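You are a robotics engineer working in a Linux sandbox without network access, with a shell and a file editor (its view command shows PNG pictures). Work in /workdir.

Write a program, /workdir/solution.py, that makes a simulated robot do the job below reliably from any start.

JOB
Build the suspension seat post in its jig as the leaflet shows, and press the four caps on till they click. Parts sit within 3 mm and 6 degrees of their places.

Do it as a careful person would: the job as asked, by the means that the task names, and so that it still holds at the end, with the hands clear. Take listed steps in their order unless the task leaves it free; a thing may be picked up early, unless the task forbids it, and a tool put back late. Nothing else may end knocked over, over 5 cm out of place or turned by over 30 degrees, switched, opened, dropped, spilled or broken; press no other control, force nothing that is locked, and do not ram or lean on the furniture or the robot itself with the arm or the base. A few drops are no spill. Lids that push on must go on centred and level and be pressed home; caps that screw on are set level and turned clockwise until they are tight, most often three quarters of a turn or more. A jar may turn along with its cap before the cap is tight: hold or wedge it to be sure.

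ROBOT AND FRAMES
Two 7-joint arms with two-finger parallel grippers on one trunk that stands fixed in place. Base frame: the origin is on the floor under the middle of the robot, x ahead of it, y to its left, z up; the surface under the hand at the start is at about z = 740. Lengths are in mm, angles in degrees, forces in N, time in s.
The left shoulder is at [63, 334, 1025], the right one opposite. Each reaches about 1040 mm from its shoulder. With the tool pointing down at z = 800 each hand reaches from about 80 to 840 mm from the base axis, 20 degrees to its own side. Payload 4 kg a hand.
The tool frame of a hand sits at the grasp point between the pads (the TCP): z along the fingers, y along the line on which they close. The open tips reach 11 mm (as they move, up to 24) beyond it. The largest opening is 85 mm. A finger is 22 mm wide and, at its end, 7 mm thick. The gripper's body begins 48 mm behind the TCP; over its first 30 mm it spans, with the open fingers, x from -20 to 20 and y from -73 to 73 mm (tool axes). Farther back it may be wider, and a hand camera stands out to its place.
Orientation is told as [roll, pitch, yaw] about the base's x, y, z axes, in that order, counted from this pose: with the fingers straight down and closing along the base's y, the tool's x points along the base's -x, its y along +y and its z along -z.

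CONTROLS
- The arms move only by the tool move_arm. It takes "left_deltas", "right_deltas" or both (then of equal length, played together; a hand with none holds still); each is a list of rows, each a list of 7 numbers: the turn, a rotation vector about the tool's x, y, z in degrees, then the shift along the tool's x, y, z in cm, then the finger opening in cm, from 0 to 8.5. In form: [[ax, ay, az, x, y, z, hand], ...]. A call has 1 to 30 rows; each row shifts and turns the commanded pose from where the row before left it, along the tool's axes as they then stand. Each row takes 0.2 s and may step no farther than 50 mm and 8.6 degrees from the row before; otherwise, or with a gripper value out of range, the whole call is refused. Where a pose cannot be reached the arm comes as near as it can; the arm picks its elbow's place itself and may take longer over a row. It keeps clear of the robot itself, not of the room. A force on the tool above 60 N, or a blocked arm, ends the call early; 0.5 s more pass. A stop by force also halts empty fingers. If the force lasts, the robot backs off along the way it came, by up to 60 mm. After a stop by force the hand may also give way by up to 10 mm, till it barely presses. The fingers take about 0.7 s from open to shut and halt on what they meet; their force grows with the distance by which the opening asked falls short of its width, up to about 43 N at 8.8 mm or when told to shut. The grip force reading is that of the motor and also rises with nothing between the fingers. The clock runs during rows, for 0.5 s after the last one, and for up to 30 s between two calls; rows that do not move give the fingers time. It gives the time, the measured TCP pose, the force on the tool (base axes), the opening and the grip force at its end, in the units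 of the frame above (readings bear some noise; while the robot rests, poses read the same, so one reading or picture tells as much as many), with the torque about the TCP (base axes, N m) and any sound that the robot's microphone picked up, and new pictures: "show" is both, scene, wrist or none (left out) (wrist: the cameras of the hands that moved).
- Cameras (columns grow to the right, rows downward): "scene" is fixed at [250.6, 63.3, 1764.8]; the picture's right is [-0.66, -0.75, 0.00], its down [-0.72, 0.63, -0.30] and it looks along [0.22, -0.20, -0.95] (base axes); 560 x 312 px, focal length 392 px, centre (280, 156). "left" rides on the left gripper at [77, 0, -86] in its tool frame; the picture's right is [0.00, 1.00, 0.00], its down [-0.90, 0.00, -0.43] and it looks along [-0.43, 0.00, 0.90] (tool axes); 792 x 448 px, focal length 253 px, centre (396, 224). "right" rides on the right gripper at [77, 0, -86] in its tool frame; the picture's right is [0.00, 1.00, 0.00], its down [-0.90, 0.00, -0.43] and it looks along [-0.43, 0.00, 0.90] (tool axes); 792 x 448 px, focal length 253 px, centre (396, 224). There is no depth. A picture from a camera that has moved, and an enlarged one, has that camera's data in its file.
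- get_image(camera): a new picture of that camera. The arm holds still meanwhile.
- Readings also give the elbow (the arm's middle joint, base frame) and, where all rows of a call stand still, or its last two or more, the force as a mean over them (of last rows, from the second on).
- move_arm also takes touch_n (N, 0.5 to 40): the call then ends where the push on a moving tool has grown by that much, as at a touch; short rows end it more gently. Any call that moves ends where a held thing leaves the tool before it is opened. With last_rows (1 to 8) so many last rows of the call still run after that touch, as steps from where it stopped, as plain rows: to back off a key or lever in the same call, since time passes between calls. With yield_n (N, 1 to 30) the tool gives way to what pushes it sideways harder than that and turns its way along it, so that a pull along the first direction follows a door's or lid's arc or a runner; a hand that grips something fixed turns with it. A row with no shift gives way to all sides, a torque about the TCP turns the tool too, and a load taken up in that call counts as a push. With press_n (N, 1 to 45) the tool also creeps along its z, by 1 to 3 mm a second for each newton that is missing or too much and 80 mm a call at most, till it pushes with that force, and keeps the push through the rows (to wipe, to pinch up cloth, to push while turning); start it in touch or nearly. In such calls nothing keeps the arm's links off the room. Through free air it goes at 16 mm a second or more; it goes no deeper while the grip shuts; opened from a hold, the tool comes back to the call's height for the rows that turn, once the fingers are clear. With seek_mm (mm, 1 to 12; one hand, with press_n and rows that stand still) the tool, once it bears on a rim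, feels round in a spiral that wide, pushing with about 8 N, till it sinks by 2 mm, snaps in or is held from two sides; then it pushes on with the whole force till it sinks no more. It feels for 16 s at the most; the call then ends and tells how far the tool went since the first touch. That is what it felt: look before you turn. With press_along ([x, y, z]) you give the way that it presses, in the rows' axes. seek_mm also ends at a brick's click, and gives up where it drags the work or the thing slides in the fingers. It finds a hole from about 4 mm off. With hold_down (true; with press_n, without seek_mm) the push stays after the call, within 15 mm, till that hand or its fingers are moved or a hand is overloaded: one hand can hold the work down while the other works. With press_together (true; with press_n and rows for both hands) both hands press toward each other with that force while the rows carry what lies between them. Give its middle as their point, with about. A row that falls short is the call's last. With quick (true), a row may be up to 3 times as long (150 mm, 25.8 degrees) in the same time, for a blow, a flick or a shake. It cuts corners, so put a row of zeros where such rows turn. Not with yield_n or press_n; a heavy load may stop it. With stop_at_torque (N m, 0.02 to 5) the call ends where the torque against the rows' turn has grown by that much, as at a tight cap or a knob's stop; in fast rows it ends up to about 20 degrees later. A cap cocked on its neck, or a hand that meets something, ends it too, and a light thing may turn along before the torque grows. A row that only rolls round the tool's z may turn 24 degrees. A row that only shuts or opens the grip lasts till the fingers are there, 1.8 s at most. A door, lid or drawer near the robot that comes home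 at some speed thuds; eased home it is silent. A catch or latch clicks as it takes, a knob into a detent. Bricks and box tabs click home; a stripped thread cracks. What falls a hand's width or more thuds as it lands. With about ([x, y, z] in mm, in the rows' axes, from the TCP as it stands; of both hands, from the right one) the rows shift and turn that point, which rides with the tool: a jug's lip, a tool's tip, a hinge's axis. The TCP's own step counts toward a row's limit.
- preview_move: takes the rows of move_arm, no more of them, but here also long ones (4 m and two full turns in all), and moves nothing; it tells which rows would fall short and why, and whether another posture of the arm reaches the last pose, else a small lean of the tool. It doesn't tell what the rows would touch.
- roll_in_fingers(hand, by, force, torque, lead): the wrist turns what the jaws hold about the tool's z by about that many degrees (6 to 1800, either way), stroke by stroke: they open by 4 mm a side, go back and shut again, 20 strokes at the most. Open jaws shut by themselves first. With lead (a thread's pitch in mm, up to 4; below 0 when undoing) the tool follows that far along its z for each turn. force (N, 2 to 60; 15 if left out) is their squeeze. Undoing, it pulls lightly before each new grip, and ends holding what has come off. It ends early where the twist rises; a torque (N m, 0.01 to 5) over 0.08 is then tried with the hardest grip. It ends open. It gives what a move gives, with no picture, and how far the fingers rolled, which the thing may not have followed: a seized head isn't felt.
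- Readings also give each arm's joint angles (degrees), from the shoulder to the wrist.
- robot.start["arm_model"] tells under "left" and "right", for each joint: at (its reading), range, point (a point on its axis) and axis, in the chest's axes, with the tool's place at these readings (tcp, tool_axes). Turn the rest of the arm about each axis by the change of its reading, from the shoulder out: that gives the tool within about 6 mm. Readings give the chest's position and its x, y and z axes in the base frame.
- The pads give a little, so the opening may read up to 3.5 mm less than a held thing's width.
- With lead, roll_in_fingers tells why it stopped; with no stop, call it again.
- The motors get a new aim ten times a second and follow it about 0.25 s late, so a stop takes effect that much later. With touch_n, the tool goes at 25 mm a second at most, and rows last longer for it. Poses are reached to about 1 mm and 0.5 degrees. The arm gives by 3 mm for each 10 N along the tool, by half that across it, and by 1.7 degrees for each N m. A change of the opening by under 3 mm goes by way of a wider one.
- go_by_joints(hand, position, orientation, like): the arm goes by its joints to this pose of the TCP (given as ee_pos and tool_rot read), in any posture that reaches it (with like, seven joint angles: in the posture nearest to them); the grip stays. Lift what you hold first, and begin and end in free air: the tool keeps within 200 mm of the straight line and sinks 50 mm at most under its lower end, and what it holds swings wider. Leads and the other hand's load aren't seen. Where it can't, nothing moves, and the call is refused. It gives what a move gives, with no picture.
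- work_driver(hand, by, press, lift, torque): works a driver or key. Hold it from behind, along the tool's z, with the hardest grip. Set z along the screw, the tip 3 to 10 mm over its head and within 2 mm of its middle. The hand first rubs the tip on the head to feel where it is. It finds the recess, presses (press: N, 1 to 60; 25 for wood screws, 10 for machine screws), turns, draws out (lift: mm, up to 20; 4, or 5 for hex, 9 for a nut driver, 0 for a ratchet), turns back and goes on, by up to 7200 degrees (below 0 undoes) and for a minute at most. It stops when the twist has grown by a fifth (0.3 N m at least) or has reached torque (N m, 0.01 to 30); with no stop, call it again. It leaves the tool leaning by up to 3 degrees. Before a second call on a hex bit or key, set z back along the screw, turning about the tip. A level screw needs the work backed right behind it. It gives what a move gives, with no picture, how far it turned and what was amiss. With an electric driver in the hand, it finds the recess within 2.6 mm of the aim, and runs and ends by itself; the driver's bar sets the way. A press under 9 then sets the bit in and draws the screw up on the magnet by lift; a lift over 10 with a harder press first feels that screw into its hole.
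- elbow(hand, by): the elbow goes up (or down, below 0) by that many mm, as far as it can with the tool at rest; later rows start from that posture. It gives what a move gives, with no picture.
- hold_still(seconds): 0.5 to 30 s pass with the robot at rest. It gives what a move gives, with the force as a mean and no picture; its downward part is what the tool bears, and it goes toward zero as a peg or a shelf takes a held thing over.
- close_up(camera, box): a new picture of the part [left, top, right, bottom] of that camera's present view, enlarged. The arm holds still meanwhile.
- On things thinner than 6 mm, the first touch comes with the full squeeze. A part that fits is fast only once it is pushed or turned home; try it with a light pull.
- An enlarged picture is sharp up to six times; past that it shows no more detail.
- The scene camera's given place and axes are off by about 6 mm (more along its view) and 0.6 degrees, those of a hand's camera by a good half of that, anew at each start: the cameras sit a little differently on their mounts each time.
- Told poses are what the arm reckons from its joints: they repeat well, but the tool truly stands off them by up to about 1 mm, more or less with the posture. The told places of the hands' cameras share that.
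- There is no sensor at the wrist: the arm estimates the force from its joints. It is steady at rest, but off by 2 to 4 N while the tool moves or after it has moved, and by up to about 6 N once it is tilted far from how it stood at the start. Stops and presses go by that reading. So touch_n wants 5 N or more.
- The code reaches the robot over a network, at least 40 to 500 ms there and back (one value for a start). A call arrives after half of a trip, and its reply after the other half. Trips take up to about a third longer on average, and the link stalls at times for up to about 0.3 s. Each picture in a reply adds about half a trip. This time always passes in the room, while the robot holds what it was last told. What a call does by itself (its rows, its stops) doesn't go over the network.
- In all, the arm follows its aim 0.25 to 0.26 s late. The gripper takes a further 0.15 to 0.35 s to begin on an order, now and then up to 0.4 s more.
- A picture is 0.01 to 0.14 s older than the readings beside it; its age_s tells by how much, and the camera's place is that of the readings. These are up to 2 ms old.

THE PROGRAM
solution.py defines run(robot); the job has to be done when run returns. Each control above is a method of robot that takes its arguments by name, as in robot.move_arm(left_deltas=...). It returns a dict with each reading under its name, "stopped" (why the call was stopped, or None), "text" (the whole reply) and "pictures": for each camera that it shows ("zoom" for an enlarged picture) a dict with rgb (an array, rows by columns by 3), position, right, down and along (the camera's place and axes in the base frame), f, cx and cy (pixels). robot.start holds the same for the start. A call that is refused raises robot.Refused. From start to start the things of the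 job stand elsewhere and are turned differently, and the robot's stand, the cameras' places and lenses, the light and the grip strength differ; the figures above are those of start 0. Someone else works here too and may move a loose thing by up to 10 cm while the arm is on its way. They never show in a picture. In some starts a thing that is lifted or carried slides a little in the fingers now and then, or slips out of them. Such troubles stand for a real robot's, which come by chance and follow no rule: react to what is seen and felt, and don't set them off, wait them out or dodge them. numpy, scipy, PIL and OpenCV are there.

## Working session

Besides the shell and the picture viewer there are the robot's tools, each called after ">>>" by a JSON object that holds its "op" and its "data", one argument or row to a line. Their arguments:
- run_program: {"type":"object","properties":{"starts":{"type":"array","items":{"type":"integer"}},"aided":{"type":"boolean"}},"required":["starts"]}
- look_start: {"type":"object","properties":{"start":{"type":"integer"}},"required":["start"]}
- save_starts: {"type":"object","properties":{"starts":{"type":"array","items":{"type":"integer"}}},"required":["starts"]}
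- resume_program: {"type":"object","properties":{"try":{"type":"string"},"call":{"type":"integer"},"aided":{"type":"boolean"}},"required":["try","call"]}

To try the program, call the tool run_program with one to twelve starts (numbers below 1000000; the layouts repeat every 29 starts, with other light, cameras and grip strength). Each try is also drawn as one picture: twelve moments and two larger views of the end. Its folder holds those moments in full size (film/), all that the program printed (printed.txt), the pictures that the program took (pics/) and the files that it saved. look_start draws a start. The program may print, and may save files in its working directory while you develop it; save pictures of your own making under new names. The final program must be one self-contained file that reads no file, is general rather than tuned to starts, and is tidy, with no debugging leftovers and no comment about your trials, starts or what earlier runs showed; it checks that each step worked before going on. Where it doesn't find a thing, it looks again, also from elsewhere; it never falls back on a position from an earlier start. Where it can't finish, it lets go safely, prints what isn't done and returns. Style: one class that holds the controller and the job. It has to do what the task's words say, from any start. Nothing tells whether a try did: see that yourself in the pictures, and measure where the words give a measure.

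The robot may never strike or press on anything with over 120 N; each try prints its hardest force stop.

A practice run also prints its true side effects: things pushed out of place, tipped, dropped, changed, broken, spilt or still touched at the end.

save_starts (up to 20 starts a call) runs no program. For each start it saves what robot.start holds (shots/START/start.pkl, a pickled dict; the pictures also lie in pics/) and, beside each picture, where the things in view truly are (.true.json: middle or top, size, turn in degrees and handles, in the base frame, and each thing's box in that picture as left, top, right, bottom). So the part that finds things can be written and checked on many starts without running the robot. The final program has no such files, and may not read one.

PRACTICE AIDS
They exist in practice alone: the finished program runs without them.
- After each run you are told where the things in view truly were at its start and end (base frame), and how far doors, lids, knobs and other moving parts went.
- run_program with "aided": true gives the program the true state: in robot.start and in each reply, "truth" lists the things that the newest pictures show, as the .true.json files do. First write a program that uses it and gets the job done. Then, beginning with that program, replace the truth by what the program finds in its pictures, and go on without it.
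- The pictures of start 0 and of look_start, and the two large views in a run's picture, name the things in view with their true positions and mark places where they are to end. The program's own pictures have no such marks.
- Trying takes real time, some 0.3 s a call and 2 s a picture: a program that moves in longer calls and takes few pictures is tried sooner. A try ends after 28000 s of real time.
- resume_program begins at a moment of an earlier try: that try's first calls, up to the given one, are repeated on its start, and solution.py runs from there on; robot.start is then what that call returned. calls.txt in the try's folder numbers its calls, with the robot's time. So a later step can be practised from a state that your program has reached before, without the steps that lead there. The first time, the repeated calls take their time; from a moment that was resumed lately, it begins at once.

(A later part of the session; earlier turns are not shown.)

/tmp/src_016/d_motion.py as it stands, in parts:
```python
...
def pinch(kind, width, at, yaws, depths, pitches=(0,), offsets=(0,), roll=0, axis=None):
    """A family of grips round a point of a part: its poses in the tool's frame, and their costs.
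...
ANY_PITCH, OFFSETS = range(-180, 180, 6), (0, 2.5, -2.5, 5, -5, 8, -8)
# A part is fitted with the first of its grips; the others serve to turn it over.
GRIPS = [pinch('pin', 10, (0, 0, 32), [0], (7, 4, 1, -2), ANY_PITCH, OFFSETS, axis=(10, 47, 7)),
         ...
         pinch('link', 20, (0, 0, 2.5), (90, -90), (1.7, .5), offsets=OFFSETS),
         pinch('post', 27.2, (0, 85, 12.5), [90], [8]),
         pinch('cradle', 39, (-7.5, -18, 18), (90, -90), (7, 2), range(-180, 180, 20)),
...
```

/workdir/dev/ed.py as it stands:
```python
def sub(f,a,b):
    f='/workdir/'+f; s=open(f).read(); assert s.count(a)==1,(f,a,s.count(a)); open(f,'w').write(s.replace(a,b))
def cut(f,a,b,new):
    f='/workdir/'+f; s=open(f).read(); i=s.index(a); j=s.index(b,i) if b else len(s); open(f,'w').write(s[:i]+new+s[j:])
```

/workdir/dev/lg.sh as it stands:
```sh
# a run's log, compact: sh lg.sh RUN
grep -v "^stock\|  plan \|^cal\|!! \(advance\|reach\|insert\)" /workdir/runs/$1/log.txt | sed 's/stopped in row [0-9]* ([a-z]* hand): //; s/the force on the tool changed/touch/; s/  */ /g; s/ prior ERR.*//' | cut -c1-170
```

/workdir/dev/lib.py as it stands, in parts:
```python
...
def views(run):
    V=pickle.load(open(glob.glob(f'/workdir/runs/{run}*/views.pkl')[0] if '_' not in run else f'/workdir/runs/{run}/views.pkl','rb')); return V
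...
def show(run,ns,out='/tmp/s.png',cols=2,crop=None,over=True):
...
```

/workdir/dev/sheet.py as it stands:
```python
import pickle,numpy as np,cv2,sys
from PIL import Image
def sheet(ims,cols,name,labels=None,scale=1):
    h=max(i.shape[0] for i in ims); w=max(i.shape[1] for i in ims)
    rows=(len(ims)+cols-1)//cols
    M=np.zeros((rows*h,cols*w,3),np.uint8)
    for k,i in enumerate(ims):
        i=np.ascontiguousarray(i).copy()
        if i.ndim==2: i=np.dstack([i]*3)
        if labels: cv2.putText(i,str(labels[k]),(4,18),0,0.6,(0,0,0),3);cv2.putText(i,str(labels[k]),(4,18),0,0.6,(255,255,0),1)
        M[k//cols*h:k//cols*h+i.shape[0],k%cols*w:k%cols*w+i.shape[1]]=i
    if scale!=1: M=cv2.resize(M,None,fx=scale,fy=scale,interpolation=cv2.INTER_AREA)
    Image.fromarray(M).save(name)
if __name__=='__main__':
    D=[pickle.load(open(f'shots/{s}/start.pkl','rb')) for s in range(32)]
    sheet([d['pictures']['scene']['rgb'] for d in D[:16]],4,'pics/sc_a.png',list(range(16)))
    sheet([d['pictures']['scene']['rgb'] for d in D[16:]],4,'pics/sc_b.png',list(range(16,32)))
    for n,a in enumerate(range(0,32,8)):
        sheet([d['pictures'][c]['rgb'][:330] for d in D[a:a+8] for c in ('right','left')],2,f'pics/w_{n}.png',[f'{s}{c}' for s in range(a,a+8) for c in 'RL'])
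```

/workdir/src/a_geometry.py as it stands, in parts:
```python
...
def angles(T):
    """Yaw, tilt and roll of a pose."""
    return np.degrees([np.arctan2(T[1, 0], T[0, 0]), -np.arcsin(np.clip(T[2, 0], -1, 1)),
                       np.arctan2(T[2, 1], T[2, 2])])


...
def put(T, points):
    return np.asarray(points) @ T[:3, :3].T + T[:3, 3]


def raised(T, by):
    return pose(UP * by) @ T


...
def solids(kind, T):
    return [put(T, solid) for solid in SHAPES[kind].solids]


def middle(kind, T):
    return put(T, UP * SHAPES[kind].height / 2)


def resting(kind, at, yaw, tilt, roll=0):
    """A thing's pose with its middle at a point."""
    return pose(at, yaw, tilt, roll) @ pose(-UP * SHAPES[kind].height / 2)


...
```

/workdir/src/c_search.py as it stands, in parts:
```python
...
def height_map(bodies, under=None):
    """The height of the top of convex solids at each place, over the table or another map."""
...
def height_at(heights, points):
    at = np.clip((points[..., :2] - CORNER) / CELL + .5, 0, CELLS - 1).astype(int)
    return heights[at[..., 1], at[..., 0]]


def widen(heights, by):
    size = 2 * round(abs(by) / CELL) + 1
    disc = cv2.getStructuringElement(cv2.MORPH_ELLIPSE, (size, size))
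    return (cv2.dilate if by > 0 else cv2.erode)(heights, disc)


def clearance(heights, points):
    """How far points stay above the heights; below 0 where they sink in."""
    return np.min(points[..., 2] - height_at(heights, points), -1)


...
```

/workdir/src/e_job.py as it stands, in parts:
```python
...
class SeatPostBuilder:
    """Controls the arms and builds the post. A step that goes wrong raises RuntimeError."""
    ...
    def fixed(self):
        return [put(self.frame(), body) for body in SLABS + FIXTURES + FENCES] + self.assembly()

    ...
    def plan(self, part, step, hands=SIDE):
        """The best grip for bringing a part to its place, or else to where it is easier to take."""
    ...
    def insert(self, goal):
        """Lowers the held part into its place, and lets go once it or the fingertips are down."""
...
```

>>> {"op": "run_program", "data": {
  "starts": [105,106,111,113,115,120,125,127,110,109],
  "aided": false
}}

```text
start 105: the program ran to its end; ended at 781 s after 358 calls; force stops 0; side effects: none; picture: runs/017_start105/film.png
truly, at the start (base frame, mm): pivot pin middle [569.0, -222.0, 777.0], turned 160.0 degrees; red link middle [435.0, -125.0, 763.0], turned -90.0 degrees; pivot pin middle [382.0, -177.0, 777.0], turned -125.0 degrees; red link middle [480.0, -125.0, 763.0], turned -90.0 degrees; pivot pin middle [282.0, -185.0, 777.0], turned 64.0 degrees; red link middle [525.0, -125.0, 763.0], turned -90.0 degrees; pivot pin middle [649.0, -159.0, 765.0], turned 19.0 degrees; red link middle [570.0, -125.0, 763.0], turned -90.0 degrees; seat post middle [530.0, 225.0, 773.0], turned -90.0 degrees; saddle cradle middle [530.0, 10.0, 773.0], turned 90.0 degrees; rubber damper middle [578.0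, 423.0, 764.0], turned -89.0 degrees; pin cap middle [403.0, 415.0, 758.0], turned -98.0 degrees; pin cap middle [639.0, 262.0, 746.0], turned -68.0 degrees; pin cap middle [246.0, 421.0, 746.0], turned -170.0 degrees; pin cap middle [673.0, 406.0, 746.0], turned -165.0 degrees; post jig middle [380.0, 168.0, 768.0], turned -90.0 degrees
truly, at the end (base frame, mm): pivot pin middle [390.0, 110.0, 784.0], turned 102.0 degrees; red link middle [356.0, 77.0, 769.0], turned -65.0 degrees; pivot pin middle [342.0, 110.0, 784.0], turned -111.0 degrees; red link middle [405.0, 78.0, 769.0], turned -65.0 degrees; red link middle [405.0, 78.0, 799.0], turned -65.0 degrees; pivot pin middle [420.0, 46.0, 784.0], turned -40.0 degrees; red link middle [357.0, 77.0, 799.0], turned -65.0 degrees; seat post middle [365.0, 225.0, 784.0], turned -90.0 degrees; saddle cradle middle [396.0, 39.0, 784.0], turned 91.0 degrees; rubber damper middle [381.0, 77.0, 783.0], turned 135.0 degrees; pin cap middle [342.0, 110.0, 808.0], turned -143.0 degrees; pin cap middle [371.0, 45.0, 808.0], turned -42.0 degrees; pin cap middle [420.0, 46.0, 808.0], turned -175.0 degrees; pin cap middle [390.0, 110.0, 808.0], turned 150.0 degrees
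The seat post is built and its four caps are on.

start 106: the program ran to its end; ended at 630 s after 330 calls; force stops 0; side effects: none; picture: runs/017_start106/film.png
truly, at the start (base frame, mm): pivot pin middle [542.0, -90.0, 777.0], turned 175.0 degrees; red link middle [435.0, -275.0, 763.0], turned -90.0 degrees; pivot pin middle [324.0, -335.0, 777.0], turned -134.0 degrees; red link middle [480.0, -275.0, 763.0], turned -90.0 degrees; pivot pin middle [598.0, -141.0, 777.0], turned -164.0 degrees; red link middle [525.0, -275.0, 763.0], turned -90.0 degrees; pivot pin middle [455.0, -348.0, 777.0], turned -153.0 degrees; red link middle [570.0, -275.0, 763.0], turned -90.0 degrees; seat post middle [530.0, 75.0, 773.0], turned -90.0 degrees; saddle cradle middle [530.0, -140.0, 773.0], turned 90.0 degrees; rubber damper middle [310.0, 326.0, 758.0], turned 95.0 degrees; pin cap middle [406.0, 309.0, 758.0], turned -17.0 degrees; pin cap middle [292.0, 100.0, 758.0], turned -133.0 degrees; pin cap middle [630.0, 199.0, 746.0], turned -176.0 degrees; pin cap middle [250.0, 44.0, 746.0], turned 42.0 degrees; post jig middle [380.0, 18.0, 768.0], turned -90.0 degrees
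truly, at the end (base frame, mm): pivot pin middle [420.0, -104.0, 784.0], turned 160.0 degrees; red link middle [405.0, -73.0, 769.0], turned -65.0 degrees; pivot pin middle [390.0, -40.0, 784.0], turned -89.0 degrees; red link middle [356.0, -73.0, 769.0], turned -65.0 degrees; pivot pin middle [371.0, -104.0, 784.0], turned -149.0 degrees; red link middle [405.0, -72.0, 799.0], turned -65.0 degrees; pivot pin middle [342.0, -40.0, 784.0], turned -106.0 degrees; red link middle [357.0, -72.0, 799.0], turned -65.0 degrees; seat post middle [366.0, 75.0, 784.0], turned -90.0 degrees; saddle cradle middle [396.0, -111.0, 784.0], turned 90.0 degrees; rubber damper middle [380.0, -73.0, 783.0], turned -86.0 degrees; pin cap middle [342.0, -40.0, 808.0], turned -60.0 degrees; pin cap middle [420.0, -104.0, 808.0], turned -177.0 degrees; pin cap middle [390.0, -40.0, 808.0], turned 155.0 degrees; pin cap middle [371.0, -104.0, 808.0], turned -45.0 degrees
The seat post is built and its four caps are on.

start 111: the program ran to its end; ended at 795 s after 373 calls; force stops 0; side effects: none; picture: runs/017_start111/film.png
truly, at the start (base frame, mm): pivot pin middle [330.0, -378.0, 777.0], turned 97.0 degrees; red link middle [385.0, -325.0, 763.0], turned -90.0 degrees; pivot pin middle [574.0, -188.0, 765.0], turned 89.0 degrees; red link middle [430.0, -325.0, 763.0], turned -90.0 degrees; pivot pin middle [574.0, -304.0, 765.0], turned -169.0 degrees; red link middle [475.0, -325.0, 763.0], turned -90.0 degrees; pivot pin middle [242.0, -175.0, 777.0], turned 2.0 degrees; red link middle [520.0, -325.0, 763.0], turned -90.0 degrees; seat post middle [480.0, 25.0, 773.0], turned -90.0 degrees; saddle cradle middle [480.0, -190.0, 773.0], turned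 90.0 degrees; rubber damper middle [433.0, 277.0, 758.0], turned -90.0 degrees; pin cap middle [354.0, 244.0, 758.0], turned 52.0 degrees; pin cap middle [246.0, -24.0, 758.0], turned -151.0 degrees; pin cap middle [592.0, 162.0, 746.0], turned -73.0 degrees; pin cap middle [481.0, 295.0, 746.0], turned -14.0 degrees; post leaflet middle [715.0, -38.0, 873.0], turned -85.0 degrees
truly, at the end (base frame, mm): red link middle [306.0, -122.0, 769.0], turned -65.0 degrees; pivot pin middle [321.0, -154.0, 784.0], turned 73.0 degrees; red link middle [354.0, -123.0, 769.0], turned -65.0 degrees; pivot pin middle [370.0, -154.0, 784.0], turned -138.0 degrees; red link middle [355.0, -122.0, 799.0], turned -65.0 degrees; red link middle [306.0, -122.0, 799.0], turned -64.0 degrees; seat post middle [316.0, 26.0, 784.0], turned -90.0 degrees; saddle cradle middle [346.0, -160.0, 784.0], turned 89.0 degrees; rubber damper middle [331.0, -122.0, 783.0], turned 88.0 degrees; pin cap middle [291.0, -90.0, 808.0], turned 36.0 degrees; pin cap middle [370.0, -154.0, 808.0], turned -178.0 degrees; pin cap middle [321.0, -154.0, 808.0], turned 158.0 degrees; pin cap middle [340.0, -90.0, 808.0], turned 81.0 degrees
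The seat post is built and its four caps are on.

start 113: the program ran to its end; ended at 617 s after 305 calls; force stops 0; side effects: none; picture: runs/017_start113/film.png
truly, at the start (base frame, mm): pivot pin middle [446.0, -308.0, 777.0], turned 54.0 degrees; red link middle [485.0, -225.0, 763.0], turned -90.0 degrees; pivot pin middle [463.0, -135.0, 777.0], turned 94.0 degrees; red link middle [530.0, -225.0, 763.0], turned -90.0 degrees; pivot pin middle [647.0, -106.0, 777.0], turned 110.0 degrees; red link middle [575.0, -225.0, 763.0], turned -90.0 degrees; pivot pin middle [401.0, -311.0, 777.0], turned 161.0 degrees; red link middle [620.0, -225.0, 763.0], turned -90.0 degrees; seat post middle [580.0, 125.0, 773.0], turned -90.0 degrees; saddle cradle middle [580.0, -90.0, 773.0], turned 90.0 degrees; rubber damper middle [662.0, 371.0, 758.0], turned -53.0 degrees; pin cap middle [514.0, 53.0, 758.0], turned 166.0 degrees; pin cap middle [455.0, 408.0, 746.0], turned -128.0 degrees; pin cap middle [692.0, 302.0, 746.0], turned -102.0 degrees; pin cap middle [422.0, 354.0, 758.0], turned 161.0 degrees; post jig middle [430.0, 68.0, 768.0], turned -90.0 degrees
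truly, at the end (base frame, mm): pivot pin middle [440.0, 10.0, 784.0], turned 40.0 degrees; red link middle [454.0, -22.0, 769.0], turned -64.0 degrees; pivot pin middle [391.0, 10.0, 784.0], turned 94.0 degrees; red link middle [406.0, -22.0, 769.0], turned -65.0 degrees; pivot pin middle [470.0, -54.0, 784.0], turned 110.0 degrees; red link middle [455.0, -22.0, 799.0], turned -65.0 degrees; pivot pin middle [422.0, -54.0, 784.0], turned 178.0 degrees; red link middle [407.0, -22.0, 799.0], turned -65.0 degrees; seat post middle [416.0, 125.0, 784.0], turned -90.0 degrees; saddle cradle middle [446.0, -61.0, 784.0], turned 90.0 degrees; rubber damper middle [431.0, -22.0, 783.0], turned -24.0 degrees; pin cap middle [440.0, 10.0, 808.0], turned 135.0 degrees; pin cap middle [391.0, 10.0, 808.0], turned 172.0 degrees; pin cap middle [470.0, -54.0, 808.0], turned -178.0 degrees; pin cap middle [422.0, -54.0, 808.0], turned 133.0 degrees
The seat post is built and its four caps are on.

start 115: the program ran to its end; ended at 528 s after 246 calls; force stops 0; side effects: none; picture: runs/017_start115/film.png
truly, at the start (base frame, mm): pivot pin middle [535.0, -106.0, 777.0], turned 107.0 degrees; red link middle [485.0, -175.0, 763.0], turned -90.0 degrees; pivot pin middle [663.0, -179.0, 765.0], turned -143.0 degrees; red link middle [530.0, -175.0, 763.0], turned -90.0 degrees; pivot pin middle [542.0, -275.0, 777.0], turned -103.0 degrees; red link middle [575.0, -175.0, 763.0], turned -90.0 degrees; pivot pin middle [375.0, -241.0, 777.0], turned 30.0 degrees; red link middle [620.0, -175.0, 763.0], turned -90.0 degrees; seat post middle [580.0, 175.0, 773.0], turned -90.0 degrees; saddle cradle middle [580.0, -40.0, 773.0], turned 90.0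 degrees; rubber damper middle [662.0, 121.0, 759.0], turned -32.0 degrees; pin cap middle [403.0, 437.0, 746.0], turned -86.0 degrees; pin cap middle [295.0, 230.0, 746.0], turned -62.0 degrees; pin cap middle [500.0, 403.0, 758.0], turned -81.0 degrees; pin cap middle [406.0, 393.0, 758.0], turned 10.0 degrees; post jig middle [430.0, 118.0, 768.0], turned -90.0 degrees
truly, at the end (base frame, mm): pivot pin middle [391.0, 60.0, 784.0], turned 107.0 degrees; red link middle [450.0, -159.0, 754.0], turned -88.0 degrees; pivot pin middle [469.0, -4.0, 784.0], turned -97.0 degrees; red link middle [407.0, 28.0, 769.0], turned -65.0 degrees; pivot pin middle [421.0, -4.0, 784.0], turned -133.0 degrees; red link middle [407.0, 28.0, 799.0], turned -65.0 degrees; pivot pin middle [439.0, 60.0, 784.0], turned 60.0 degrees; red link middle [455.0, 28.0, 769.0], turned -65.0 degrees; seat post middle [416.0, 176.0, 784.0], turned -90.0 degrees; saddle cradle middle [446.0, -11.0, 784.0], turned 90.0 degrees; rubber damper middle [431.0, 29.0, 783.0], turned 47.0 degrees; pin cap middle [403.0, 437.0, 746.0], turned -86.0 degrees; pin cap middle [295.0, 230.0, 746.0], turned -62.0 degrees; pin cap middle [500.0, 403.0, 758.0], turned -81.0 degrees; pin cap middle [406.0, 393.0, 758.0], turned 10.0 degrees
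Step 5: the link slipped out of the fingers.
Step 11: the fingers have no room at the link.
Step 11: the fingers have no room at the link.
Step 11: the fingers have no room at the link.
Step 11: the fingers have no room at the link.
Step 11: the fingers have no room at the link.
Step 11: the fingers have no room at the link.
Step 11: the fingers have no room at the link.
Step 11: the fingers have no room at the link.
Step 11: the fingers have no room at the link.
Step 11: the fingers have no room at the link.
Step 11: the fingers have no room at the link.
Step 11: the fingers have no room at the link.
Not finished: the link could not be fitted. Still to be fitted: link, cap, cap, cap, cap.

start 120: the program ran to its end; ended at 1046 s after 469 calls; force stops 0; side effects: none; picture: runs/017_start120/film.png
truly, at the start (base frame, mm): pivot pin middle [234.0, 153.0, 745.0], turned -145.0 degrees; red link middle [435.0, -225.0, 763.0], turned -90.0 degrees; pivot pin middle [495.0, -150.0, 777.0], turned -49.0 degrees; red link middle [480.0, -225.0, 763.0], turned -90.0 degrees; pivot pin middle [622.0, -192.0, 765.0], turned 95.0 degrees; red link middle [525.0, -225.0, 763.0], turned -90.0 degrees; pivot pin middle [318.0, -265.0, 777.0], turned -35.0 degrees; red link middle [570.0, -225.0, 763.0], turned -90.0 degrees; seat post middle [530.0, 125.0, 773.0], turned -90.0 degrees; saddle cradle middle [530.0, -90.0, 773.0], turned 90.0 degrees; rubber damper middle [501.0, 375.0, 758.0], turned -51.0 degrees; pin cap middle [446.0, 377.0, 746.0], turned 130.0 degrees; pin cap middle [435.0, 317.0, 758.0], turned -7.0 degrees; post jig middle [380.0, 68.0, 768.0], turned -90.0 degrees; post work board middle [440.0, 0.0, 750.0], turned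 -90.0 degrees; post leaflet middle [787.0, 33.0, 873.0], turned -95.0 degrees
truly, at the end (base frame, mm): red link middle [356.0, -22.0, 769.0], turned -65.0 degrees; pivot pin middle [342.0, 10.0, 784.0], turned -49.0 degrees; red link middle [357.0, -22.0, 799.0], turned -65.0 degrees; pivot pin middle [372.0, -54.0, 784.0], turned 35.0 degrees; red link middle [405.0, -23.0, 799.0], turned -65.0 degrees; red link middle [405.0, -22.0, 769.0], turned -65.0 degrees; seat post middle [366.0, 126.0, 784.0], turned -90.0 degrees; saddle cradle middle [395.0, -61.0, 784.0], turned 89.0 degrees; rubber damper middle [381.0, -22.0, 783.0], turned 127.0 degrees; pin cap middle [419.0, -54.0, 808.0], turned -31.0 degrees; pin cap middle [372.0, -54.0, 808.0], turned 176.0 degrees; pin cap middle [390.0, 10.0, 808.0], turned 85.0 degrees; pin cap middle [342.0, 10.0, 808.0], turned 7.0 degrees
Step 3: the pin slipped out of the fingers.
Step 4: the pin slipped out of the fingers.
Step 4: the arm was stopped: stopped in row 2 (left hand): the held thing left the tool; the commanded pose is now the measured one.
Step 8: the cradle slipped out of the fingers.
The seat post is built and its four caps are on.

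start 125: the program ran to its end; ended at 667 s after 310 calls; force stops 0; side effects: none; picture: runs/017_start125/film.png
truly, at the start (base frame, mm): pivot pin middle [357.0, -233.0, 777.0], turned -82.0 degrees; red link middle [435.0, -225.0, 763.0], turned -90.0 degrees; pivot pin middle [596.0, -261.0, 761.0], turned 117.0 degrees; red link middle [480.0, -225.0, 763.0], turned -90.0 degrees; pivot pin middle [352.0, -304.0, 777.0], turned 138.0 degrees; red link middle [525.0, -225.0, 763.0], turned -90.0 degrees; pivot pin middle [297.0, -282.0, 777.0], turned 73.0 degrees; red link middle [570.0, -225.0, 763.0], turned -92.0 degrees; seat post middle [530.0, 125.0, 773.0], turned -90.0 degrees; saddle cradle middle [530.0, -90.0, 773.0], turned 90.0 degrees; rubber damper middle [576.0, 309.0, 764.0], turned -176.0 degrees; pin cap middle [287.0, 351.0, 758.0], turned -170.0 degrees; pin cap middle [287.0, 20.0, 758.0], turned -52.0 degrees; pin cap middle [638.0, 162.0, 746.0], turned -95.0 degrees; pin cap middle [463.0, 344.0, 758.0], turned 84.0 degrees; post jig middle [380.0, 68.0, 768.0], turned -90.0 degrees
truly, at the end (base frame, mm): pivot pin middle [389.0, 10.0, 784.0], turned -71.0 degrees; red link middle [356.0, -22.0, 769.0], turned -65.0 degrees; pivot pin middle [420.0, -54.0, 784.0], turned -164.0 degrees; red link middle [404.0, -22.0, 769.0], turned -65.0 degrees; pivot pin middle [341.0, 10.0, 784.0], turned -179.0 degrees; red link middle [404.0, -22.0, 799.0], turned -65.0 degrees; pivot pin middle [372.0, -54.0, 784.0], turned 89.0 degrees; red link middle [356.0, -23.0, 799.0], turned -64.0 degrees; seat post middle [365.0, 125.0, 784.0], turned -90.0 degrees; saddle cradle middle [396.0, -61.0, 784.0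], turned 91.0 degrees; rubber damper middle [381.0, -22.0, 783.0], turned -172.0 degrees; pin cap middle [420.0, -54.0, 808.0], turned 159.0 degrees; pin cap middle [372.0, -54.0, 808.0], turned -157.0 degrees; pin cap middle [389.0, 10.0, 808.0], turned -110.0 degrees; pin cap middle [341.0, 10.0, 808.0], turned 30.0 degrees
Step 9: the damper slipped out of the fingers.
The seat post is built and its four caps are on.

start 127: the program ran to its end; ended at 624 s after 329 calls; force stops 0; side effects: none; picture: runs/017_start127/film.png
truly, at the start (base frame, mm): pivot pin middle [721.0, -241.0, 765.0], turned 33.0 degrees; red link middle [535.0, -225.0, 763.0], turned -90.0 degrees; pivot pin middle [514.0, -131.0, 777.0], turned -52.0 degrees; red link middle [580.0, -225.0, 763.0], turned -90.0 degrees; pivot pin middle [390.0, 40.0, 777.0], turned -84.0 degrees; red link middle [625.0, -225.0, 763.0], turned -90.0 degrees; pivot pin middle [405.0, -294.0, 777.0], turned -158.0 degrees; red link middle [670.0, -225.0, 763.0], turned -90.0 degrees; seat post middle [630.0, 125.0, 773.0], turned -90.0 degrees; saddle cradle middle [630.0, -90.0, 773.0], turned 90.0 degrees; rubber damper middle [502.0, 383.0, 752.0], turned -155.0 degrees; pin cap middle [340.0, 319.0, 749.0], turned 100.0 degrees; pin cap middle [607.0, 336.0, 758.0], turned 5.0 degrees; pin cap middle [753.0, 290.0, 749.0], turned -89.0 degrees; pin cap middle [731.0, 0.0, 746.0], turned -135.0 degrees; post jig middle [480.0, 68.0, 768.0], turned -90.0 degrees
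truly, at the end (base frame, mm): pivot pin middle [520.0, -54.0, 784.0], turned 63.0 degrees; red link middle [456.0, -23.0, 769.0], turned -65.0 degrees; pivot pin middle [441.0, 10.0, 784.0], turned -52.0 degrees; red link middle [456.0, -23.0, 799.0], turned -65.0 degrees; pivot pin middle [489.0, 10.0, 784.0], turned -83.0 degrees; red link middle [505.0, -22.0, 799.0], turned -65.0 degrees; pivot pin middle [471.0, -54.0, 784.0], turned -143.0 degrees; red link middle [504.0, -22.0, 769.0], turned -65.0 degrees; seat post middle [465.0, 125.0, 784.0], turned -90.0 degrees; saddle cradle middle [496.0, -61.0, 784.0], turned 90.0 degrees; rubber damper middle [480.0, -23.0, 783.0], turned -154.0 degrees; pin cap middle [520.0, -54.0, 808.0], turned 173.0 degrees; pin cap middle [441.0, 10.0, 808.0], turned -89.0 degrees; pin cap middle [471.0, -54.0, 808.0], turned 165.0 degrees; pin cap middle [489.0, 10.0, 808.0], turned -147.0 degrees
Step 14: the fingers did not close on the cap.
The seat post is built and its four caps are on.

start 110: the program ran to its end; ended at 627 s after 292 calls; force stops 0; side effects: none; picture: runs/017_start110/film.png
truly, at the start (base frame, mm): pivot pin middle [546.0, -167.0, 777.0], turned -95.0 degrees; red link middle [385.0, -275.0, 763.0], turned -90.0 degrees; pivot pin middle [246.0, -301.0, 777.0], turned -57.0 degrees; red link middle [430.0, -275.0, 763.0], turned -90.0 degrees; pivot pin middle [579.0, -256.0, 765.0], turned 27.0 degrees; red link middle [475.0, -275.0, 763.0], turned -90.0 degrees; pivot pin middle [547.0, -75.0, 777.0], turned 97.0 degrees; red link middle [520.0, -275.0, 763.0], turned -90.0 degrees; seat post middle [525.0, 154.0, 766.0], turned 86.0 degrees; saddle cradle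 middle [480.0, -140.0, 773.0], turned 90.0 degrees; rubber damper middle [285.0, 335.0, 752.0], turned 117.0 degrees; pin cap middle [239.0, 125.0, 758.0], turned 133.0 degrees; pin cap middle [384.0, 332.0, 746.0], turned 144.0 degrees; pin cap middle [325.0, 211.0, 758.0], turned -97.0 degrees; pin cap middle [455.0, 133.0, 758.0], turned 25.0 degrees; post jig middle [330.0, 18.0, 768.0], turned -90.0 degrees
truly, at the end (base frame, mm): pivot pin middle [322.0, -103.0, 784.0], turned -109.0 degrees; red link middle [306.0, -72.0, 769.0], turned -65.0 degrees; red link middle [354.0, -71.0, 769.0], turned -65.0 degrees; pivot pin middle [369.0, -104.0, 784.0], turned 71.0 degrees; red link middle [355.0, -71.0, 799.0], turned -65.0 degrees; pivot pin middle [339.0, -40.0, 784.0], turned 81.0 degrees; red link middle [306.0, -71.0, 799.0], turned -65.0 degrees; seat post middle [315.0, 76.0, 784.0], turned -90.0 degrees; saddle cradle middle [346.0, -110.0, 784.0], turned 90.0 degrees; rubber damper middle [330.0, -71.0, 783.0], turned 117.0 degrees; pin cap middle [369.0, -104.0, 808.0], turned 179.0 degrees; pin cap middle [322.0, -103.0, 808.0], turned -171.0 degrees; pin cap middle [292.0, -40.0, 808.0], turned -81.0 degrees; pin cap middle [339.0, -40.0, 808.0], turned 40.0 degrees
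The seat post is built and its four caps are on.

start 109: the program ran to its end; ended at 584 s after 305 calls; force stops 0; side effects: none; picture: runs/017_start109/film.png
truly, at the start (base frame, mm): pivot pin middle [456.0, -287.0, 777.0], turned -9.0 degrees; red link middle [535.0, -325.0, 763.0], turned -90.0 degrees; pivot pin middle [741.0, -338.0, 765.0], turned 78.0 degrees; red link middle [580.0, -325.0, 763.0], turned -90.0 degrees; pivot pin middle [593.0, -140.0, 777.0], turned -3.0 degrees; red link middle [625.0, -325.0, 763.0], turned -90.0 degrees; pivot pin middle [537.0, -247.0, 777.0], turned 9.0 degrees; red link middle [670.0, -325.0, 763.0], turned -90.0 degrees; seat post middle [630.0, 25.0, 773.0], turned -90.0 degrees; saddle cradle middle [630.0, -190.0, 773.0], turned 90.0 degrees; rubber damper middle [720.0, 225.0, 752.0], turned -176.0 degrees; pin cap middle [390.0, 84.0, 758.0], turned 130.0 degrees; pin cap middle [439.0, 341.0, 746.0], turned 55.0 degrees; pin cap middle [337.0, -42.0, 746.0], turned 142.0 degrees; pin cap middle [755.0, 130.0, 746.0], turned -126.0 degrees; post jig middle [480.0, -32.0, 768.0], turned -90.0 degrees
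truly, at the end (base frame, mm): pivot pin middle [490.0, -90.0, 784.0], turned 20.0 degrees; red link middle [457.0, -123.0, 769.0], turned -65.0 degrees; pivot pin middle [520.0, -154.0, 784.0], turned 92.0 degrees; red link middle [457.0, -123.0, 799.0], turned -64.0 degrees; pivot pin middle [472.0, -154.0, 784.0], turned -19.0 degrees; red link middle [505.0, -123.0, 799.0], turned -65.0 degrees; pivot pin middle [442.0, -90.0, 784.0], turned 25.0 degrees; red link middle [505.0, -123.0, 769.0], turned -65.0 degrees; seat post middle [466.0, 25.0, 784.0], turned -90.0 degrees; saddle cradle middle [496.0, -162.0, 784.0], turned 90.0 degrees; rubber damper middle [481.0, -122.0, 783.0], turned 94.0 degrees; pin cap middle [520.0, -154.0, 808.0], turned -171.0 degrees; pin cap middle [442.0, -90.0, 808.0], turned 89.0 degrees; pin cap middle [472.0, -154.0, 808.0], turned 147.0 degrees; pin cap middle [490.0, -90.0, 808.0], turned -160.0 degrees
The seat post is built and its four caps are on.
```

```bash
cd /workdir; grep -n "inspect link\|slipped\|stray\|REFUTED" runs/017_start115/log.txt | cut -c1-150 | head -20; tail -5 runs/017_start115/log.txt | cut -c1-250; cat dev/lib.py; cat dev/t2.py; python - <<'EOF'
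import sys; sys.path.insert(0,'dev')
from lib import *
V=views('017_start115'); n=len(V)-1
show('017_start115',[n-1,n],cols=2)
EOF
```

```text
37:  inspect link pic 29 0.73 [ 485.3 -174.2  761.2] [-0.1  0.   0.1] 
42:  !! reach 232.2 the link slipped out of the fingers
43:  !! insert 232.2 the link slipped out of the fingers
44:  !! advance 232.2 the link slipped out of the fingers
49:  inspect link pic 32 0.80 [ 449.4 -158.7  752.3] [ 1.9  0.  -0.1] 
52:  inspect link pic 33 0.86 [ 529.3 -173.8  761.6] [ 0.   0.  -0.1] 
60:  inspect link pic 36 0.73 [ 449.5 -159.   752.5] [ 1.6  0.  -0.1] 
63:  inspect link pic 37 0.87 [ 619.4 -173.9  761.4] [-0.   0.  -0.1] 
103:  inspect link pic 53 0.72 [ 450.  -159.   752.5] [ 1.7  0.  -0.1] 
106:  inspect link pic 54 0.88 [ 574.5 -173.9  761.4] [ 0.   0.  -0.1] 
114:  inspect link pic 57 0.76 [ 449.5 -157.9  752.3] [ 1.7  0.  -0.1] 
119:  inspect link pic 58 0.75 [ 449.4 -158.6  752.4] [ 1.7  0.  -0.1] 
124:  inspect link pic 59 0.78 [ 449.9 -158.4  752.3] [ 1.8  0.  -0.1] 
129:  inspect link pic 60 0.76 [ 449.5 -158.3  752.4] [ 1.7  0.  -0.1] 
134:  inspect link pic 61 0.72 [ 449.5 -158.6  752.4] [ 1.8  0.  -0.1] 
139:  inspect link pic 62 0.73 [ 449.7 -158.5  752.5] [ 1.8  0.  -0.1] 
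144:  inspect link pic 63 0.74 [ 449.1 -158.6  752.4] [ 1.8  0.  -0.1] 
149:  inspect link pic 64 0.78 [ 449.4 -158.7  752.4] [ 1.7  0.  -0.1] 
154:  inspect link pic 65 0.75 [ 449.5 -158.2  752.3] [ 1.8  0.  -0.1] 
159:  inspect link pic 66 0.74 [ 449.5 -159.1  752.4] [ 1.8  0.  -0.1] 
  plan link [ 449.4 -158.4  752.4] [ 1.8  0.  -0.1] -> None
  inspect link pic 68 0.74 [ 449.4 -158.8  752.4] [ 1.7  0.  -0.1] 
  plan link [ 449.4 -158.8  752.4] [ 1.7  0.  -0.1] -> None
  !! choose 520.4 the fingers have no room at the link
  !! advance 520.4 the fingers have no room at the link
import pickle,glob,sys,time,numpy as np
np.set_printoptions(precision=2,suppress=True,linewidth=200)
src=''.join(open(f).read() for f in sorted(glob.glob('/workdir/src/[a-z]_*.py')))
if open("/workdir/dev/sol.py").read()!=src: open("/workdir/dev/sol.py","w").write(src)
from sol import *
from sheet import sheet
ALL=[9,20,29,33,37,40,41,43,45,51,52,53,54,57]
KIND={'pivot pin':'pin','pin cap':'cap','rubber damper':'damper','red link':'link','seat post':'post','saddle cradle':'cradle'}
def load(s):
    D=pickle.load(open(f'/workdir/data/{s}.pkl','rb')); D['cal']=pickle.load(open(f'/workdir/data/cal{s}.pkl','rb')); return D
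def view(D,k,depth=None):
    p=D['pics'][k]; cam=p['tool']@D['cal'][p['hand']][0]
    v=make_view(p,cam,depth or cam[2,3]-760,[put(p['tool'],block(*b)) for b in finger_boxes(p['width'])]); v.hand=p['hand']; v.tool=p['tool']; return v
def draw(v,kind,T,im=None,col=(255,0,255)):
    im=v.rgb.copy() if im is None else im
    for u in project(v,seen_edges(kind,T,v)[:,:3])[0]:
        if abs(u).max()<5000: cv2.circle(im,tuple(map(int,np.round(u*8))),5,col,-1,cv2.LINE_AA,3)
    return im
def truth_list(D):
    out=[]
    for t in D['things']:
        if t['name'] in KIND:
            k=KIND[t['name']]; c=np.array(t['centre'],float)
            if k=='post': c=put(pose(c,t['yaw']+90),[0,-115.5,0])
            if k=='cradle': c=put(pose(c,t['yaw']+90),[0,-6.5,0])
            if not any(o[0]==k and norm(o[1]-c)<6 for o in out): out.append((k,c,t['tilt']))
    return out
def fit_leaflet(v,J):
    best=max((slide(v,'leaflet',J@pose((310,70,-25),y),110) for y in range(-24,25,3)),key=lambda r:r[0])
    return refine([v],'leaflet',best[1],(15,15,.3,.1,.1,4),(12,6,3,2))
def views(run):
    V=pickle.load(open(glob.glob(f'/workdir/runs/{run}*/views.pkl')[0] if '_' not in run else f'/workdir/runs/{run}/views.pkl','rb')); return V
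def vw(r,depth=None):
    p=dict(r['pic']); p['rgb']=cv2.imdecode(p['jpg'],1)
    q=put(inv(r['camera']),r['at'])
    v=make_view(p,r['camera'].copy(),depth or q[2],[put(r['tool'],block(*b)) for b in finger_boxes(r['width'])]); v.hand=r['hand']; v.tool=r['tool']; return v
def show(run,ns,out='/tmp/s.png',cols=2,crop=None,over=True):
    V=views(run); ims=[]
    for n in ns:
        v=vw(V[n]); im=v.rgb.copy()
        if over:
            for k,T in V[n]['fits']: im=draw(v,k,T,im)
        if crop:
            c=project(v,V[n]['at'])[0].astype(int); c=np.clip(c,[crop,crop],v.size-crop); im=im[c[1]-crop:c[1]+crop,c[0]-crop:c[0]+crop].copy()
        cv2.putText(im,str(n),(5,20),0,.7,(255,255,0),2); ims.append(im)
    while len(ims)%cols: ims.append(0*ims[0])
    h=max(i.shape[0] for i in ims); w=max(i.shape[1] for i in ims)
    ims=[np.pad(i,((0,h-i.shape[0]),(0,w-i.shape[1]),(0,0))) for i in ims]
    cv2.imwrite(out,np.vstack([np.hstack(ims[i:i+cols]) for i in range(0,len(ims),cols)])[...,::-1])
from lib import *
ims=[]
for run,n,at in (('015_start3',106,(455,-60,780)),('015_start6',60,(440,5,780))):
    V=views(run); r=V[n]; vs=[vw(V[n]),vw(V[n+1])]; J=r['jig'][r['hand']]
    fit=[(STEPS[s][0],J@STEPS[s][1]) for s in r['built']]
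    fixed=[put(J,b) for b in SLABS+FIXTURES+FENCES]+[b for p in fit for b in solids(*p)]
    g=widen(height_map(fixed),-2)
    t=time.time(); s,T=find_stray(vs,'cradle',np.array(at),g,fit); print(s,middle('cradle',T),angles(T),time.time()-t)
    ims.append(np.hstack([draw(v,'cradle',T) for v in vs]))
    B=SeatPostBuilder.__new__(SeatPostBuilder); B.jig=r['jig']; B.hand='left'; B.built=r['built']; B.clutter=[]; B.loose=[]; B.leaflet=None; B.failed=[]; B.last_joint=lambda h:0
    p=Record(kind='cradle',pose=T,score=1)
    for k in range(4):
        t=time.time(); pl=B.plan(p,7)
        if not pl: print('none'); break
        print(pl.hand,pl.grip.width,round(pl.cost),pl.rest,angles(pl.tool@DOWNWARD),angles(pl.release@DOWNWARD),angles(pl.release@pl.hold),'%.1f s'%(time.time()-t))
        if not pl.rest: break
        p.pose=pl.release@pl.hold
cv2.imwrite('/tmp/s.png',np.vstack(ims)[...,::-1])
for a in ((0,90),(0,-90),(90,0),(-90,0),(180,0),(0,80),(0,-80),(90,15)):
  for yaw in (0,100):
    p.pose=resting('cradle',put(J,[100,-10,0]),yaw,*a); p.pose=raised(p.pose,752-np.vstack(solids('cradle',p.pose))[:,2].min()); out=[]
    for k in range(5):
        pl=B.plan(p,7)
        if not pl: out.append('none'); break
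        out.append((pl.grip.width,round(pl.cost),round(lean(pl.release@pl.hold))))
        if not pl.rest: break
        p.pose=pl.release@pl.hold
    print(a,yaw,out)
```

View /tmp/s.png

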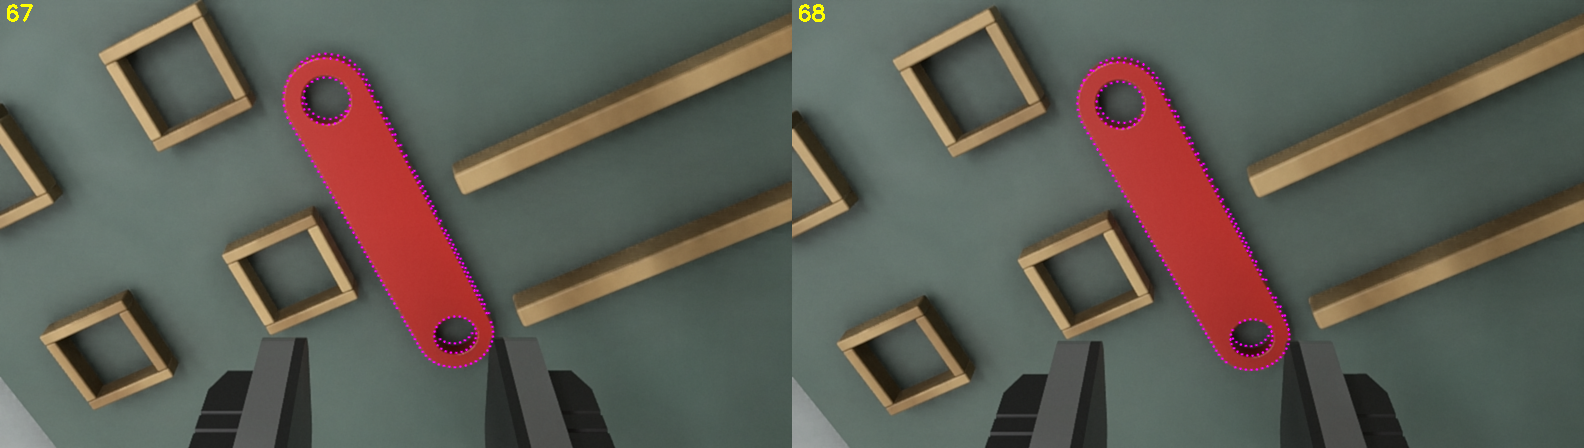

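```bash
cd /workdir && cat runs/*/printed.txt | grep -o "the [a-z]* slipped" | sort | uniq -c; cat > dev/t3.py <<'EOF'
from lib import *
import sys
V=views('017_start115'); r=V[-1]; J=r['jig']['right']
B=SeatPostBuilder.__new__(SeatPostBuilder); B.jig=r['jig']; B.hand='right'; B.clutter=[]; B.loose=[]; B.leaflet=None; B.failed=[]; B.last_joint=lambda h:0
B.built=r['built']
p=Record(kind='link',pose=r['fits'][-1][1],score=1); pl=B.plan(p,10); print('115:',pl and (pl.cost,pl.rest,pl.hold[:3,3]))
rng=np.random.default_rng(0)
for kind,step,tilts in eval(sys.argv[1]):
    B.built=set(range(step)); H=height_map(B.fixed()); res=[]; t=time.time()
    while len(res)<int(sys.argv[2]):
        at=put(J,[rng.uniform(-110,200),rng.uniform(-260,120),0]); tilt=rng.choice(tilts)
        T=resting(kind,at,rng.uniform(0,360),tilt); pts=np.vstack(solids(kind,T))
        T=raised(T,-clearance(H,pts)); pts=np.vstack(solids(kind,T))
        h=height_at(H,pts); top=h>h.max()-.5
        if cv2.pointPolygonTest(cv2.convexHull(np.float32(pts[top,:2])),tuple(map(float,middle(kind,T)[:2])),True)<1.5: continue
        near=height_at(widen(H,14),pts).max()>pts[:,2].min()+3
        if not near and rng.random()<.9: res.append(True); continue
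        pl=B.plan(Record(kind=kind,pose=T,score=1),step); res.append(bool(pl))
        if not pl: print('  none',kind,put(inv(J),middle(kind,T)).round(),round(angles(inv(J)@T)[0]),tilt)
    print(kind,step,np.mean(res),'%.0f s'%(time.time()-t),flush=True)
EOF
cd dev && timeout 550 python t3.py "[('link',4,[0]),('link',9,[0])]" 60
```

```text
      9 the cap slipped
     12 the cradle slipped
      3 the damper slipped
     14 the link slipped
     11 the pin slipped
      1 the post slipped
115: None
  none link [ 156. -247.  -11.] -97 0
  none link [ 44. -59.   3.] -77 0
  none link [ 179. -245.  -11.] -96 0
  none link [  80. -249.  -11.] -101 0
  none link [122.  67. -11.] 89 0
  none link [-52.  -4.   3.] 70 0
  none link [-19.  32.   3.] -154 0
  none link [ 51. -84. -11.] 103 0
  none link [-39.   4.   3.] -109 0
link 4 0.85 9 s
  none link [ 145. -109.  -11.] 106 0
  none link [114.  -3. -11.] -123 0
  none link [  20. -116.  -11.] 43 0
  none link [ 20. 106.   3.] 165 0
  none link [195. -97. -11.] -59 0
  none link [ 152. -208.  -11.] -91 0
  none link [  24. -147.  -11.] -8 0
  none link [ 172. -107.  -11.] -65 0
  none link [138.  57. -11.] -85 0
  none link [ 7. 11. 32.] -105 0
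  none link [ 142. -155.  -11.] -106 0
  none link [181. -21. -11.] 81 0
  none link [ 97.  16. -11.] -157 0
link 9 0.7833333333333333 12 s
```

```bash
cd /workdir && python - <<'EOF'
import sys; sys.path.insert(0,'dev')
from ed import *
sub('src/d_motion.py',"""         pinch('post',""","""         pinch('link', 20, (0, 0, 2.5), (90, -90), (1.7, .5, -.7), offsets=range(-42, 43, 3)),
         pinch('post',""")
EOF
cd dev && timeout 570 python t3.py "[('link',4,[0]),('link',9,[0]),('pin',2,[96]),('cap',12,[0,90,180]),('damper',8,[0,90]),('cradle',7,[0,180]),('post',6,[0])]" 60
```

```text
115: (np.float64(175.27498547152896), True, array([-27. ,  -0. ,  24.7]))
link 4 1.0 19 s
  none link [ 152. -208.  -11.] -91 0
link 9 0.9833333333333333 25 s
pin 2 1.0 37 s
  none cap [-39. -21.   9.] 104 90
cap 12 0.9833333333333333 122 s
damper 8 1.0 131 s
cradle 7 1.0 11 s
  none post [ 164. -125.   -1.] -66 0
post 6 0.9833333333333333 4 s
```

```bash
cd /workdir && python - <<'EOF'
import sys; sys.path.insert(0,'dev')
from ed import *
sub('src/d_motion.py',"(1.7, .5, -.7), offsets=range(-42, 43, 3)","(1.7, .5), offsets=range(-42, 43, 3)")
sub('src/d_motion.py',"the others serve to turn it over.","the others serve to free it or turn it over.")
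EOF
for s in 105 106 109 110 111 113 120 125 127; do echo $s snaps $(grep -c "snap" runs/017_start$s/log.txt) capsdone $(grep -c "DONE.*cap.*click" runs/017_start$s/log.txt) refuted $(grep -c REFUTED runs/017_start$s/log.txt) not $(grep -c "^NOT" runs/017_start$s/log.txt) seek $(grep -c seek_mm runs/017_start$s/log.txt) thud $(grep -c thud runs/017_start$s/log.txt) $(grep DONE runs/017_start$s/log.txt | tail -1 | grep -o "cpu.*"); done; sh dev/lg.sh 017_start127 | grep -B8 -A8 "did not close" | head -40;  sh dev/lg.sh 017_start120 | grep -v "  mv\|^ mv" | sed -n 1,75p
```

```text
105 snaps 4 capsdone 4 refuted 0 not 0 seek 0 thud 0 cpu 103
106 snaps 4 capsdone 4 refuted 0 not 0 seek 0 thud 0 cpu 119
109 snaps 4 capsdone 4 refuted 0 not 0 seek 0 thud 0 cpu 94
110 snaps 4 capsdone 4 refuted 1 not 0 seek 0 thud 0 cpu 121
111 snaps 4 capsdone 4 refuted 7 not 0 seek 0 thud 0 cpu 147
113 snaps 4 capsdone 4 refuted 0 not 0 seek 0 thud 0 cpu 88
120 snaps 4 capsdone 4 refuted 3 not 3 seek 0 thud 0 cpu 227
125 snaps 4 capsdone 4 refuted 1 not 1 seek 0 thud 0 cpu 151
127 snaps 4 capsdone 4 refuted 1 not 0 seek 0 thud 0 cpu 106
 took 421.4 17.5 [ 3.3 0. 27.4] [180. -12. 180.]
 held cap pic 54 0.67 shift [ 0.5 -0.2 0. ] turn [ 0. 0. -0.] prior 
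 mv 428.5 {'touch_n': 7} [487.3, 10.0, 829.6] F [-0.2, 1.3, 1.8] w 17.5 touch ['heard: snap']
 mv 430.1 {'press_n': 25} [488.6, 9.1, 828.1] F [-3.9, 5.2, 22.3] w 17.5 
DONE step 12 cap 433.6 click pic 55 0.90 cpu 81
 inspect cap pic 57 0.87 [758.9 290.2 748.9] [ 1.1 90. 180. ] 
 mv 452.3 {'touch_n': 8} [752.9, 289.7, 769.4] F [-0.5, -0.7, 0.6] w 30.7 
 REFUTED cap pic 59 0.00 [758.9 290.2 748.9] [ 1.1 90. 180. ] 
 !! take 459.5 the fingers did not close on the cap
 search_near 468.5 None
 search_fallen 468.5 None
 inspect cap pic 63 0.82 [720. 349.6 749. ] [-1. 86.7 0. ] 
 mv 488.6 {'touch_n': 8} [725.5, 354.5, 770.9] F [-2.0, 1.2, 0.1] w 30.7 
 took 489.8 17.5 [ 6.8 0. 22.2] [180. -90. 180.]
 held cap pic 64 0.73 shift [-0.1 -0.3 -0. ] turn [ 0. 0. -0.] prior 
 mv 496.2 {'touch_n': 6} [562.0, 259.5, 783.3] F [-2.1, 0.7, 1.8] w 17.5 touch 
 set_down 499.5 None
 inspect pin pic 16 0.74 [ 495.5 -149.6 752.1] [-137. -0. 0.] 
 took 108.8 10.1 [ 0. 0. 48.9] [180. -0. 180.]
 held pin pic 17 0.50 shift [-0. -0. -0.] turn [0. 0. 0.] prior 
DONE step 0 pin 118.6 pic 18 0.80 cpu 36
 inspect pin pic 20 0.47 [258.4 151.9 750.1] [ -4.7 84. 180. ] 
 took 147.9 10.1 [31. 0. 16.6] [ 0. -84. 0.]
 held pin pic 21 0.54 shift [ 2.2 -0.2 1.3] turn [-0. 6.7 -0.2] prior 
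 set_down 160.4 None
 inspect pin pic 23 0.78 [ 475.9 -152. 761.6] [-59.9 84. 180. ] 
 took 176.3 10.1 [-17.5 0. 38.9] [180. 54. 180.]
 held pin pic 24 0.46 shift [ 0.2 -0.1 0. ] turn [-0. 0. -0.1] prior 
 set_down 190.8 None
 inspect pin pic 25 0.74 [ 555.2 -314.2 752.1] [-147.8 -0. 0. ] 
 took 200.6 10.1 [-0.5 0. 49.4] [180. -0. 180.]
 held pin pic 26 0.47 shift [-0.6 -0. -0. ] turn [-0. -0. 0.] prior 
DONE step 1 pin 210.9 pic 27 0.62 cpu 43
 inspect pin pic 28 0.74 [ 318.5 -264.7 752.1] [-148.2 -0. 0. ] 
 took 234.1 10.1 [ 0.3 0. 48.9] [180. -0. 180.]
NOT step 2 pin 241.8 pic 30 0.23 cpu 44
DONE step 0 pin 246.9 pic 32 0.73 cpu 44
DONE step 1 pin 251.8 pic 34 0.72 cpu 45
 search_near 259.2 None
 stray pin pics [37, 38] 0.40 [371.3 -56.2 768.1] [ -69.1 37.7 -172.8] cpu 1
 stray pin pics [37, 38] 0.40 [370.6 -57.1 770.3] [ -95.2 37.6 -178.4] cpu 1
 stray pin pics [37, 38] 0.38 [370. -51.8 759.7] [-72.9 17.9 -2.8] cpu 1
 stray pin pics [37, 38] 0.41 [370.6 -57.1 770.4] [-113.1 35.9 170.4] cpu 1
 stray pin pics [37, 38] 0.40 [417.1 -55.8 767.8] [-134.9 43.1 173.8] cpu 1
 search_fallen 274.9 None
 inspect pin pic 39 0.72 [ 622.9 -191.4 740. ] [141.4 -0. 0. ] 
 took 307.4 10.1 [-6.3 0. 48.4] [180. 12. 180.]
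 held pin pic 40 0.43 shift [-0.5 0. -0. ] turn [-0. -0. -0.] prior 
DONE step 2 pin 320.1 pic 41 0.75 cpu 80
 REFUTED pin pic 43 0.30 [252.8 151.5 740. ] [70.7 -0. 0. ] 
 inspect pin pic 45 0.68 [ 352.5 -151.2 760.9] [179.8 83.1 0. ] 
 took 346.8 10.1 [32.2 0. 20.5] [ 0. -84. 0.]
 !! confirm 349.8 the arm was stopped: the held thing left the tool; the commanded pose is now the measured one
 !! recover 349.8 the arm was stopped: the held thing left the tool; the commanded pose is now the measured one
NOT step 3 pin 354.7 pic 47 0.26 cpu 86
DONE step 0 pin 360.1 pic 49 0.70 cpu 86
DONE step 1 pin 365.1 pic 51 0.78 cpu 86
DONE step 2 pin 370.2 pic 53 0.76 cpu 86
 search_near 378.1 None
 stray pin pics [56, 57] 0.38 [418.4 -51.5 759.5] [-70.5 19.6 5.6] cpu 1
 stray pin pics [56, 57] 0.39 [418.9 -56.7 769.5] [ -81.2 36.6 -174.3] cpu 2
 stray pin pics [56, 57] 0.38 [418.3 -55.6 766.7] [-111. 39.5 174.9] cpu 1
 search_fallen 390.0 None
 search_near 431.4 None
 search_fallen 448.6 None
 inspect pin pic 63 0.66 [ 487.6 -133.5 762.2] [ -0.4 84. 180. ] 
 took 484.5 10.1 [-22.8 0. 41.5] [180. 54. 180.]
 held pin pic 64 0.33 shift [ 0.1 -0. 0. ] turn [-0. 0. -0.1] prior 
 set_down 498.4 None
 inspect pin pic 65 0.72 [ 463.4 -314.8 752.1] [128.8 -0. 0. ] 
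 took 509.8 10.1 [-6.8 0. 47.5] [180. 12. 180.]
 held pin pic 66 0.46 shift [-0.6 0. -0. ] turn [ 0. -0. 0.] prior 
DONE step 3 pin 520.8 pic 67 0.80 cpu 143
 inspect link pic 68 0.78 [ 435.2 -224.8 761.3] [ 0.1 -0. 0.1] 
 took 529.6 19.6 [-4.2 0. 23.6] [-90. -0. 180.]
 held link pic 69 0.81 shift [-0.3 -0. -0.1] turn [-0. -0.2 0. ] prior 
DONE step 4 link 541.6 pic 70 0.70 cpu 144
 inspect link pic 71 0.78 [ 570.3 -225. 761.5] [ 0.2 -0. 0.1] 
 inspect link pic 72 0.86 [ 570.1 -224.5 761.4] [ 0.2 0. -0.1] 
 took 565.9 19.6 [-7.8 0. 24.7] [ 90. -0. 180.]
 held link pic 73 0.79 shift [-0.1 0. 0. ] turn [0. 0. 0.] prior 
DONE step 5 link 577.7 pic 74 0.69 cpu 145
 inspect post pic 75 0.88 [530.1 9.8 761.4] [-0. -0.1 0. ] 
 took 600.5 27.2 [84. -0. 28.1] [-90. -0. 180.]
 held post pic 76 0.88 shift [ 0.6 -0.6 -0.1] turn [-0. 0. -0.4] prior 
DONE step 6 post 612.4 pic 77 0.78 cpu 146
 inspect cradle pic 78 0.95 [529.8 -82.8 761.1] [90.2 -0. 0. ] 
 took 623.5 38.9 [-17.7 -7.5 34. ] [-90. -0. 180.]
NOT step 7 cradle 630.4 pic 80 0.06 cpu 147
 search_near 635.8 None
 search_fallen 635.8 None
 search_near 648.0 None
```

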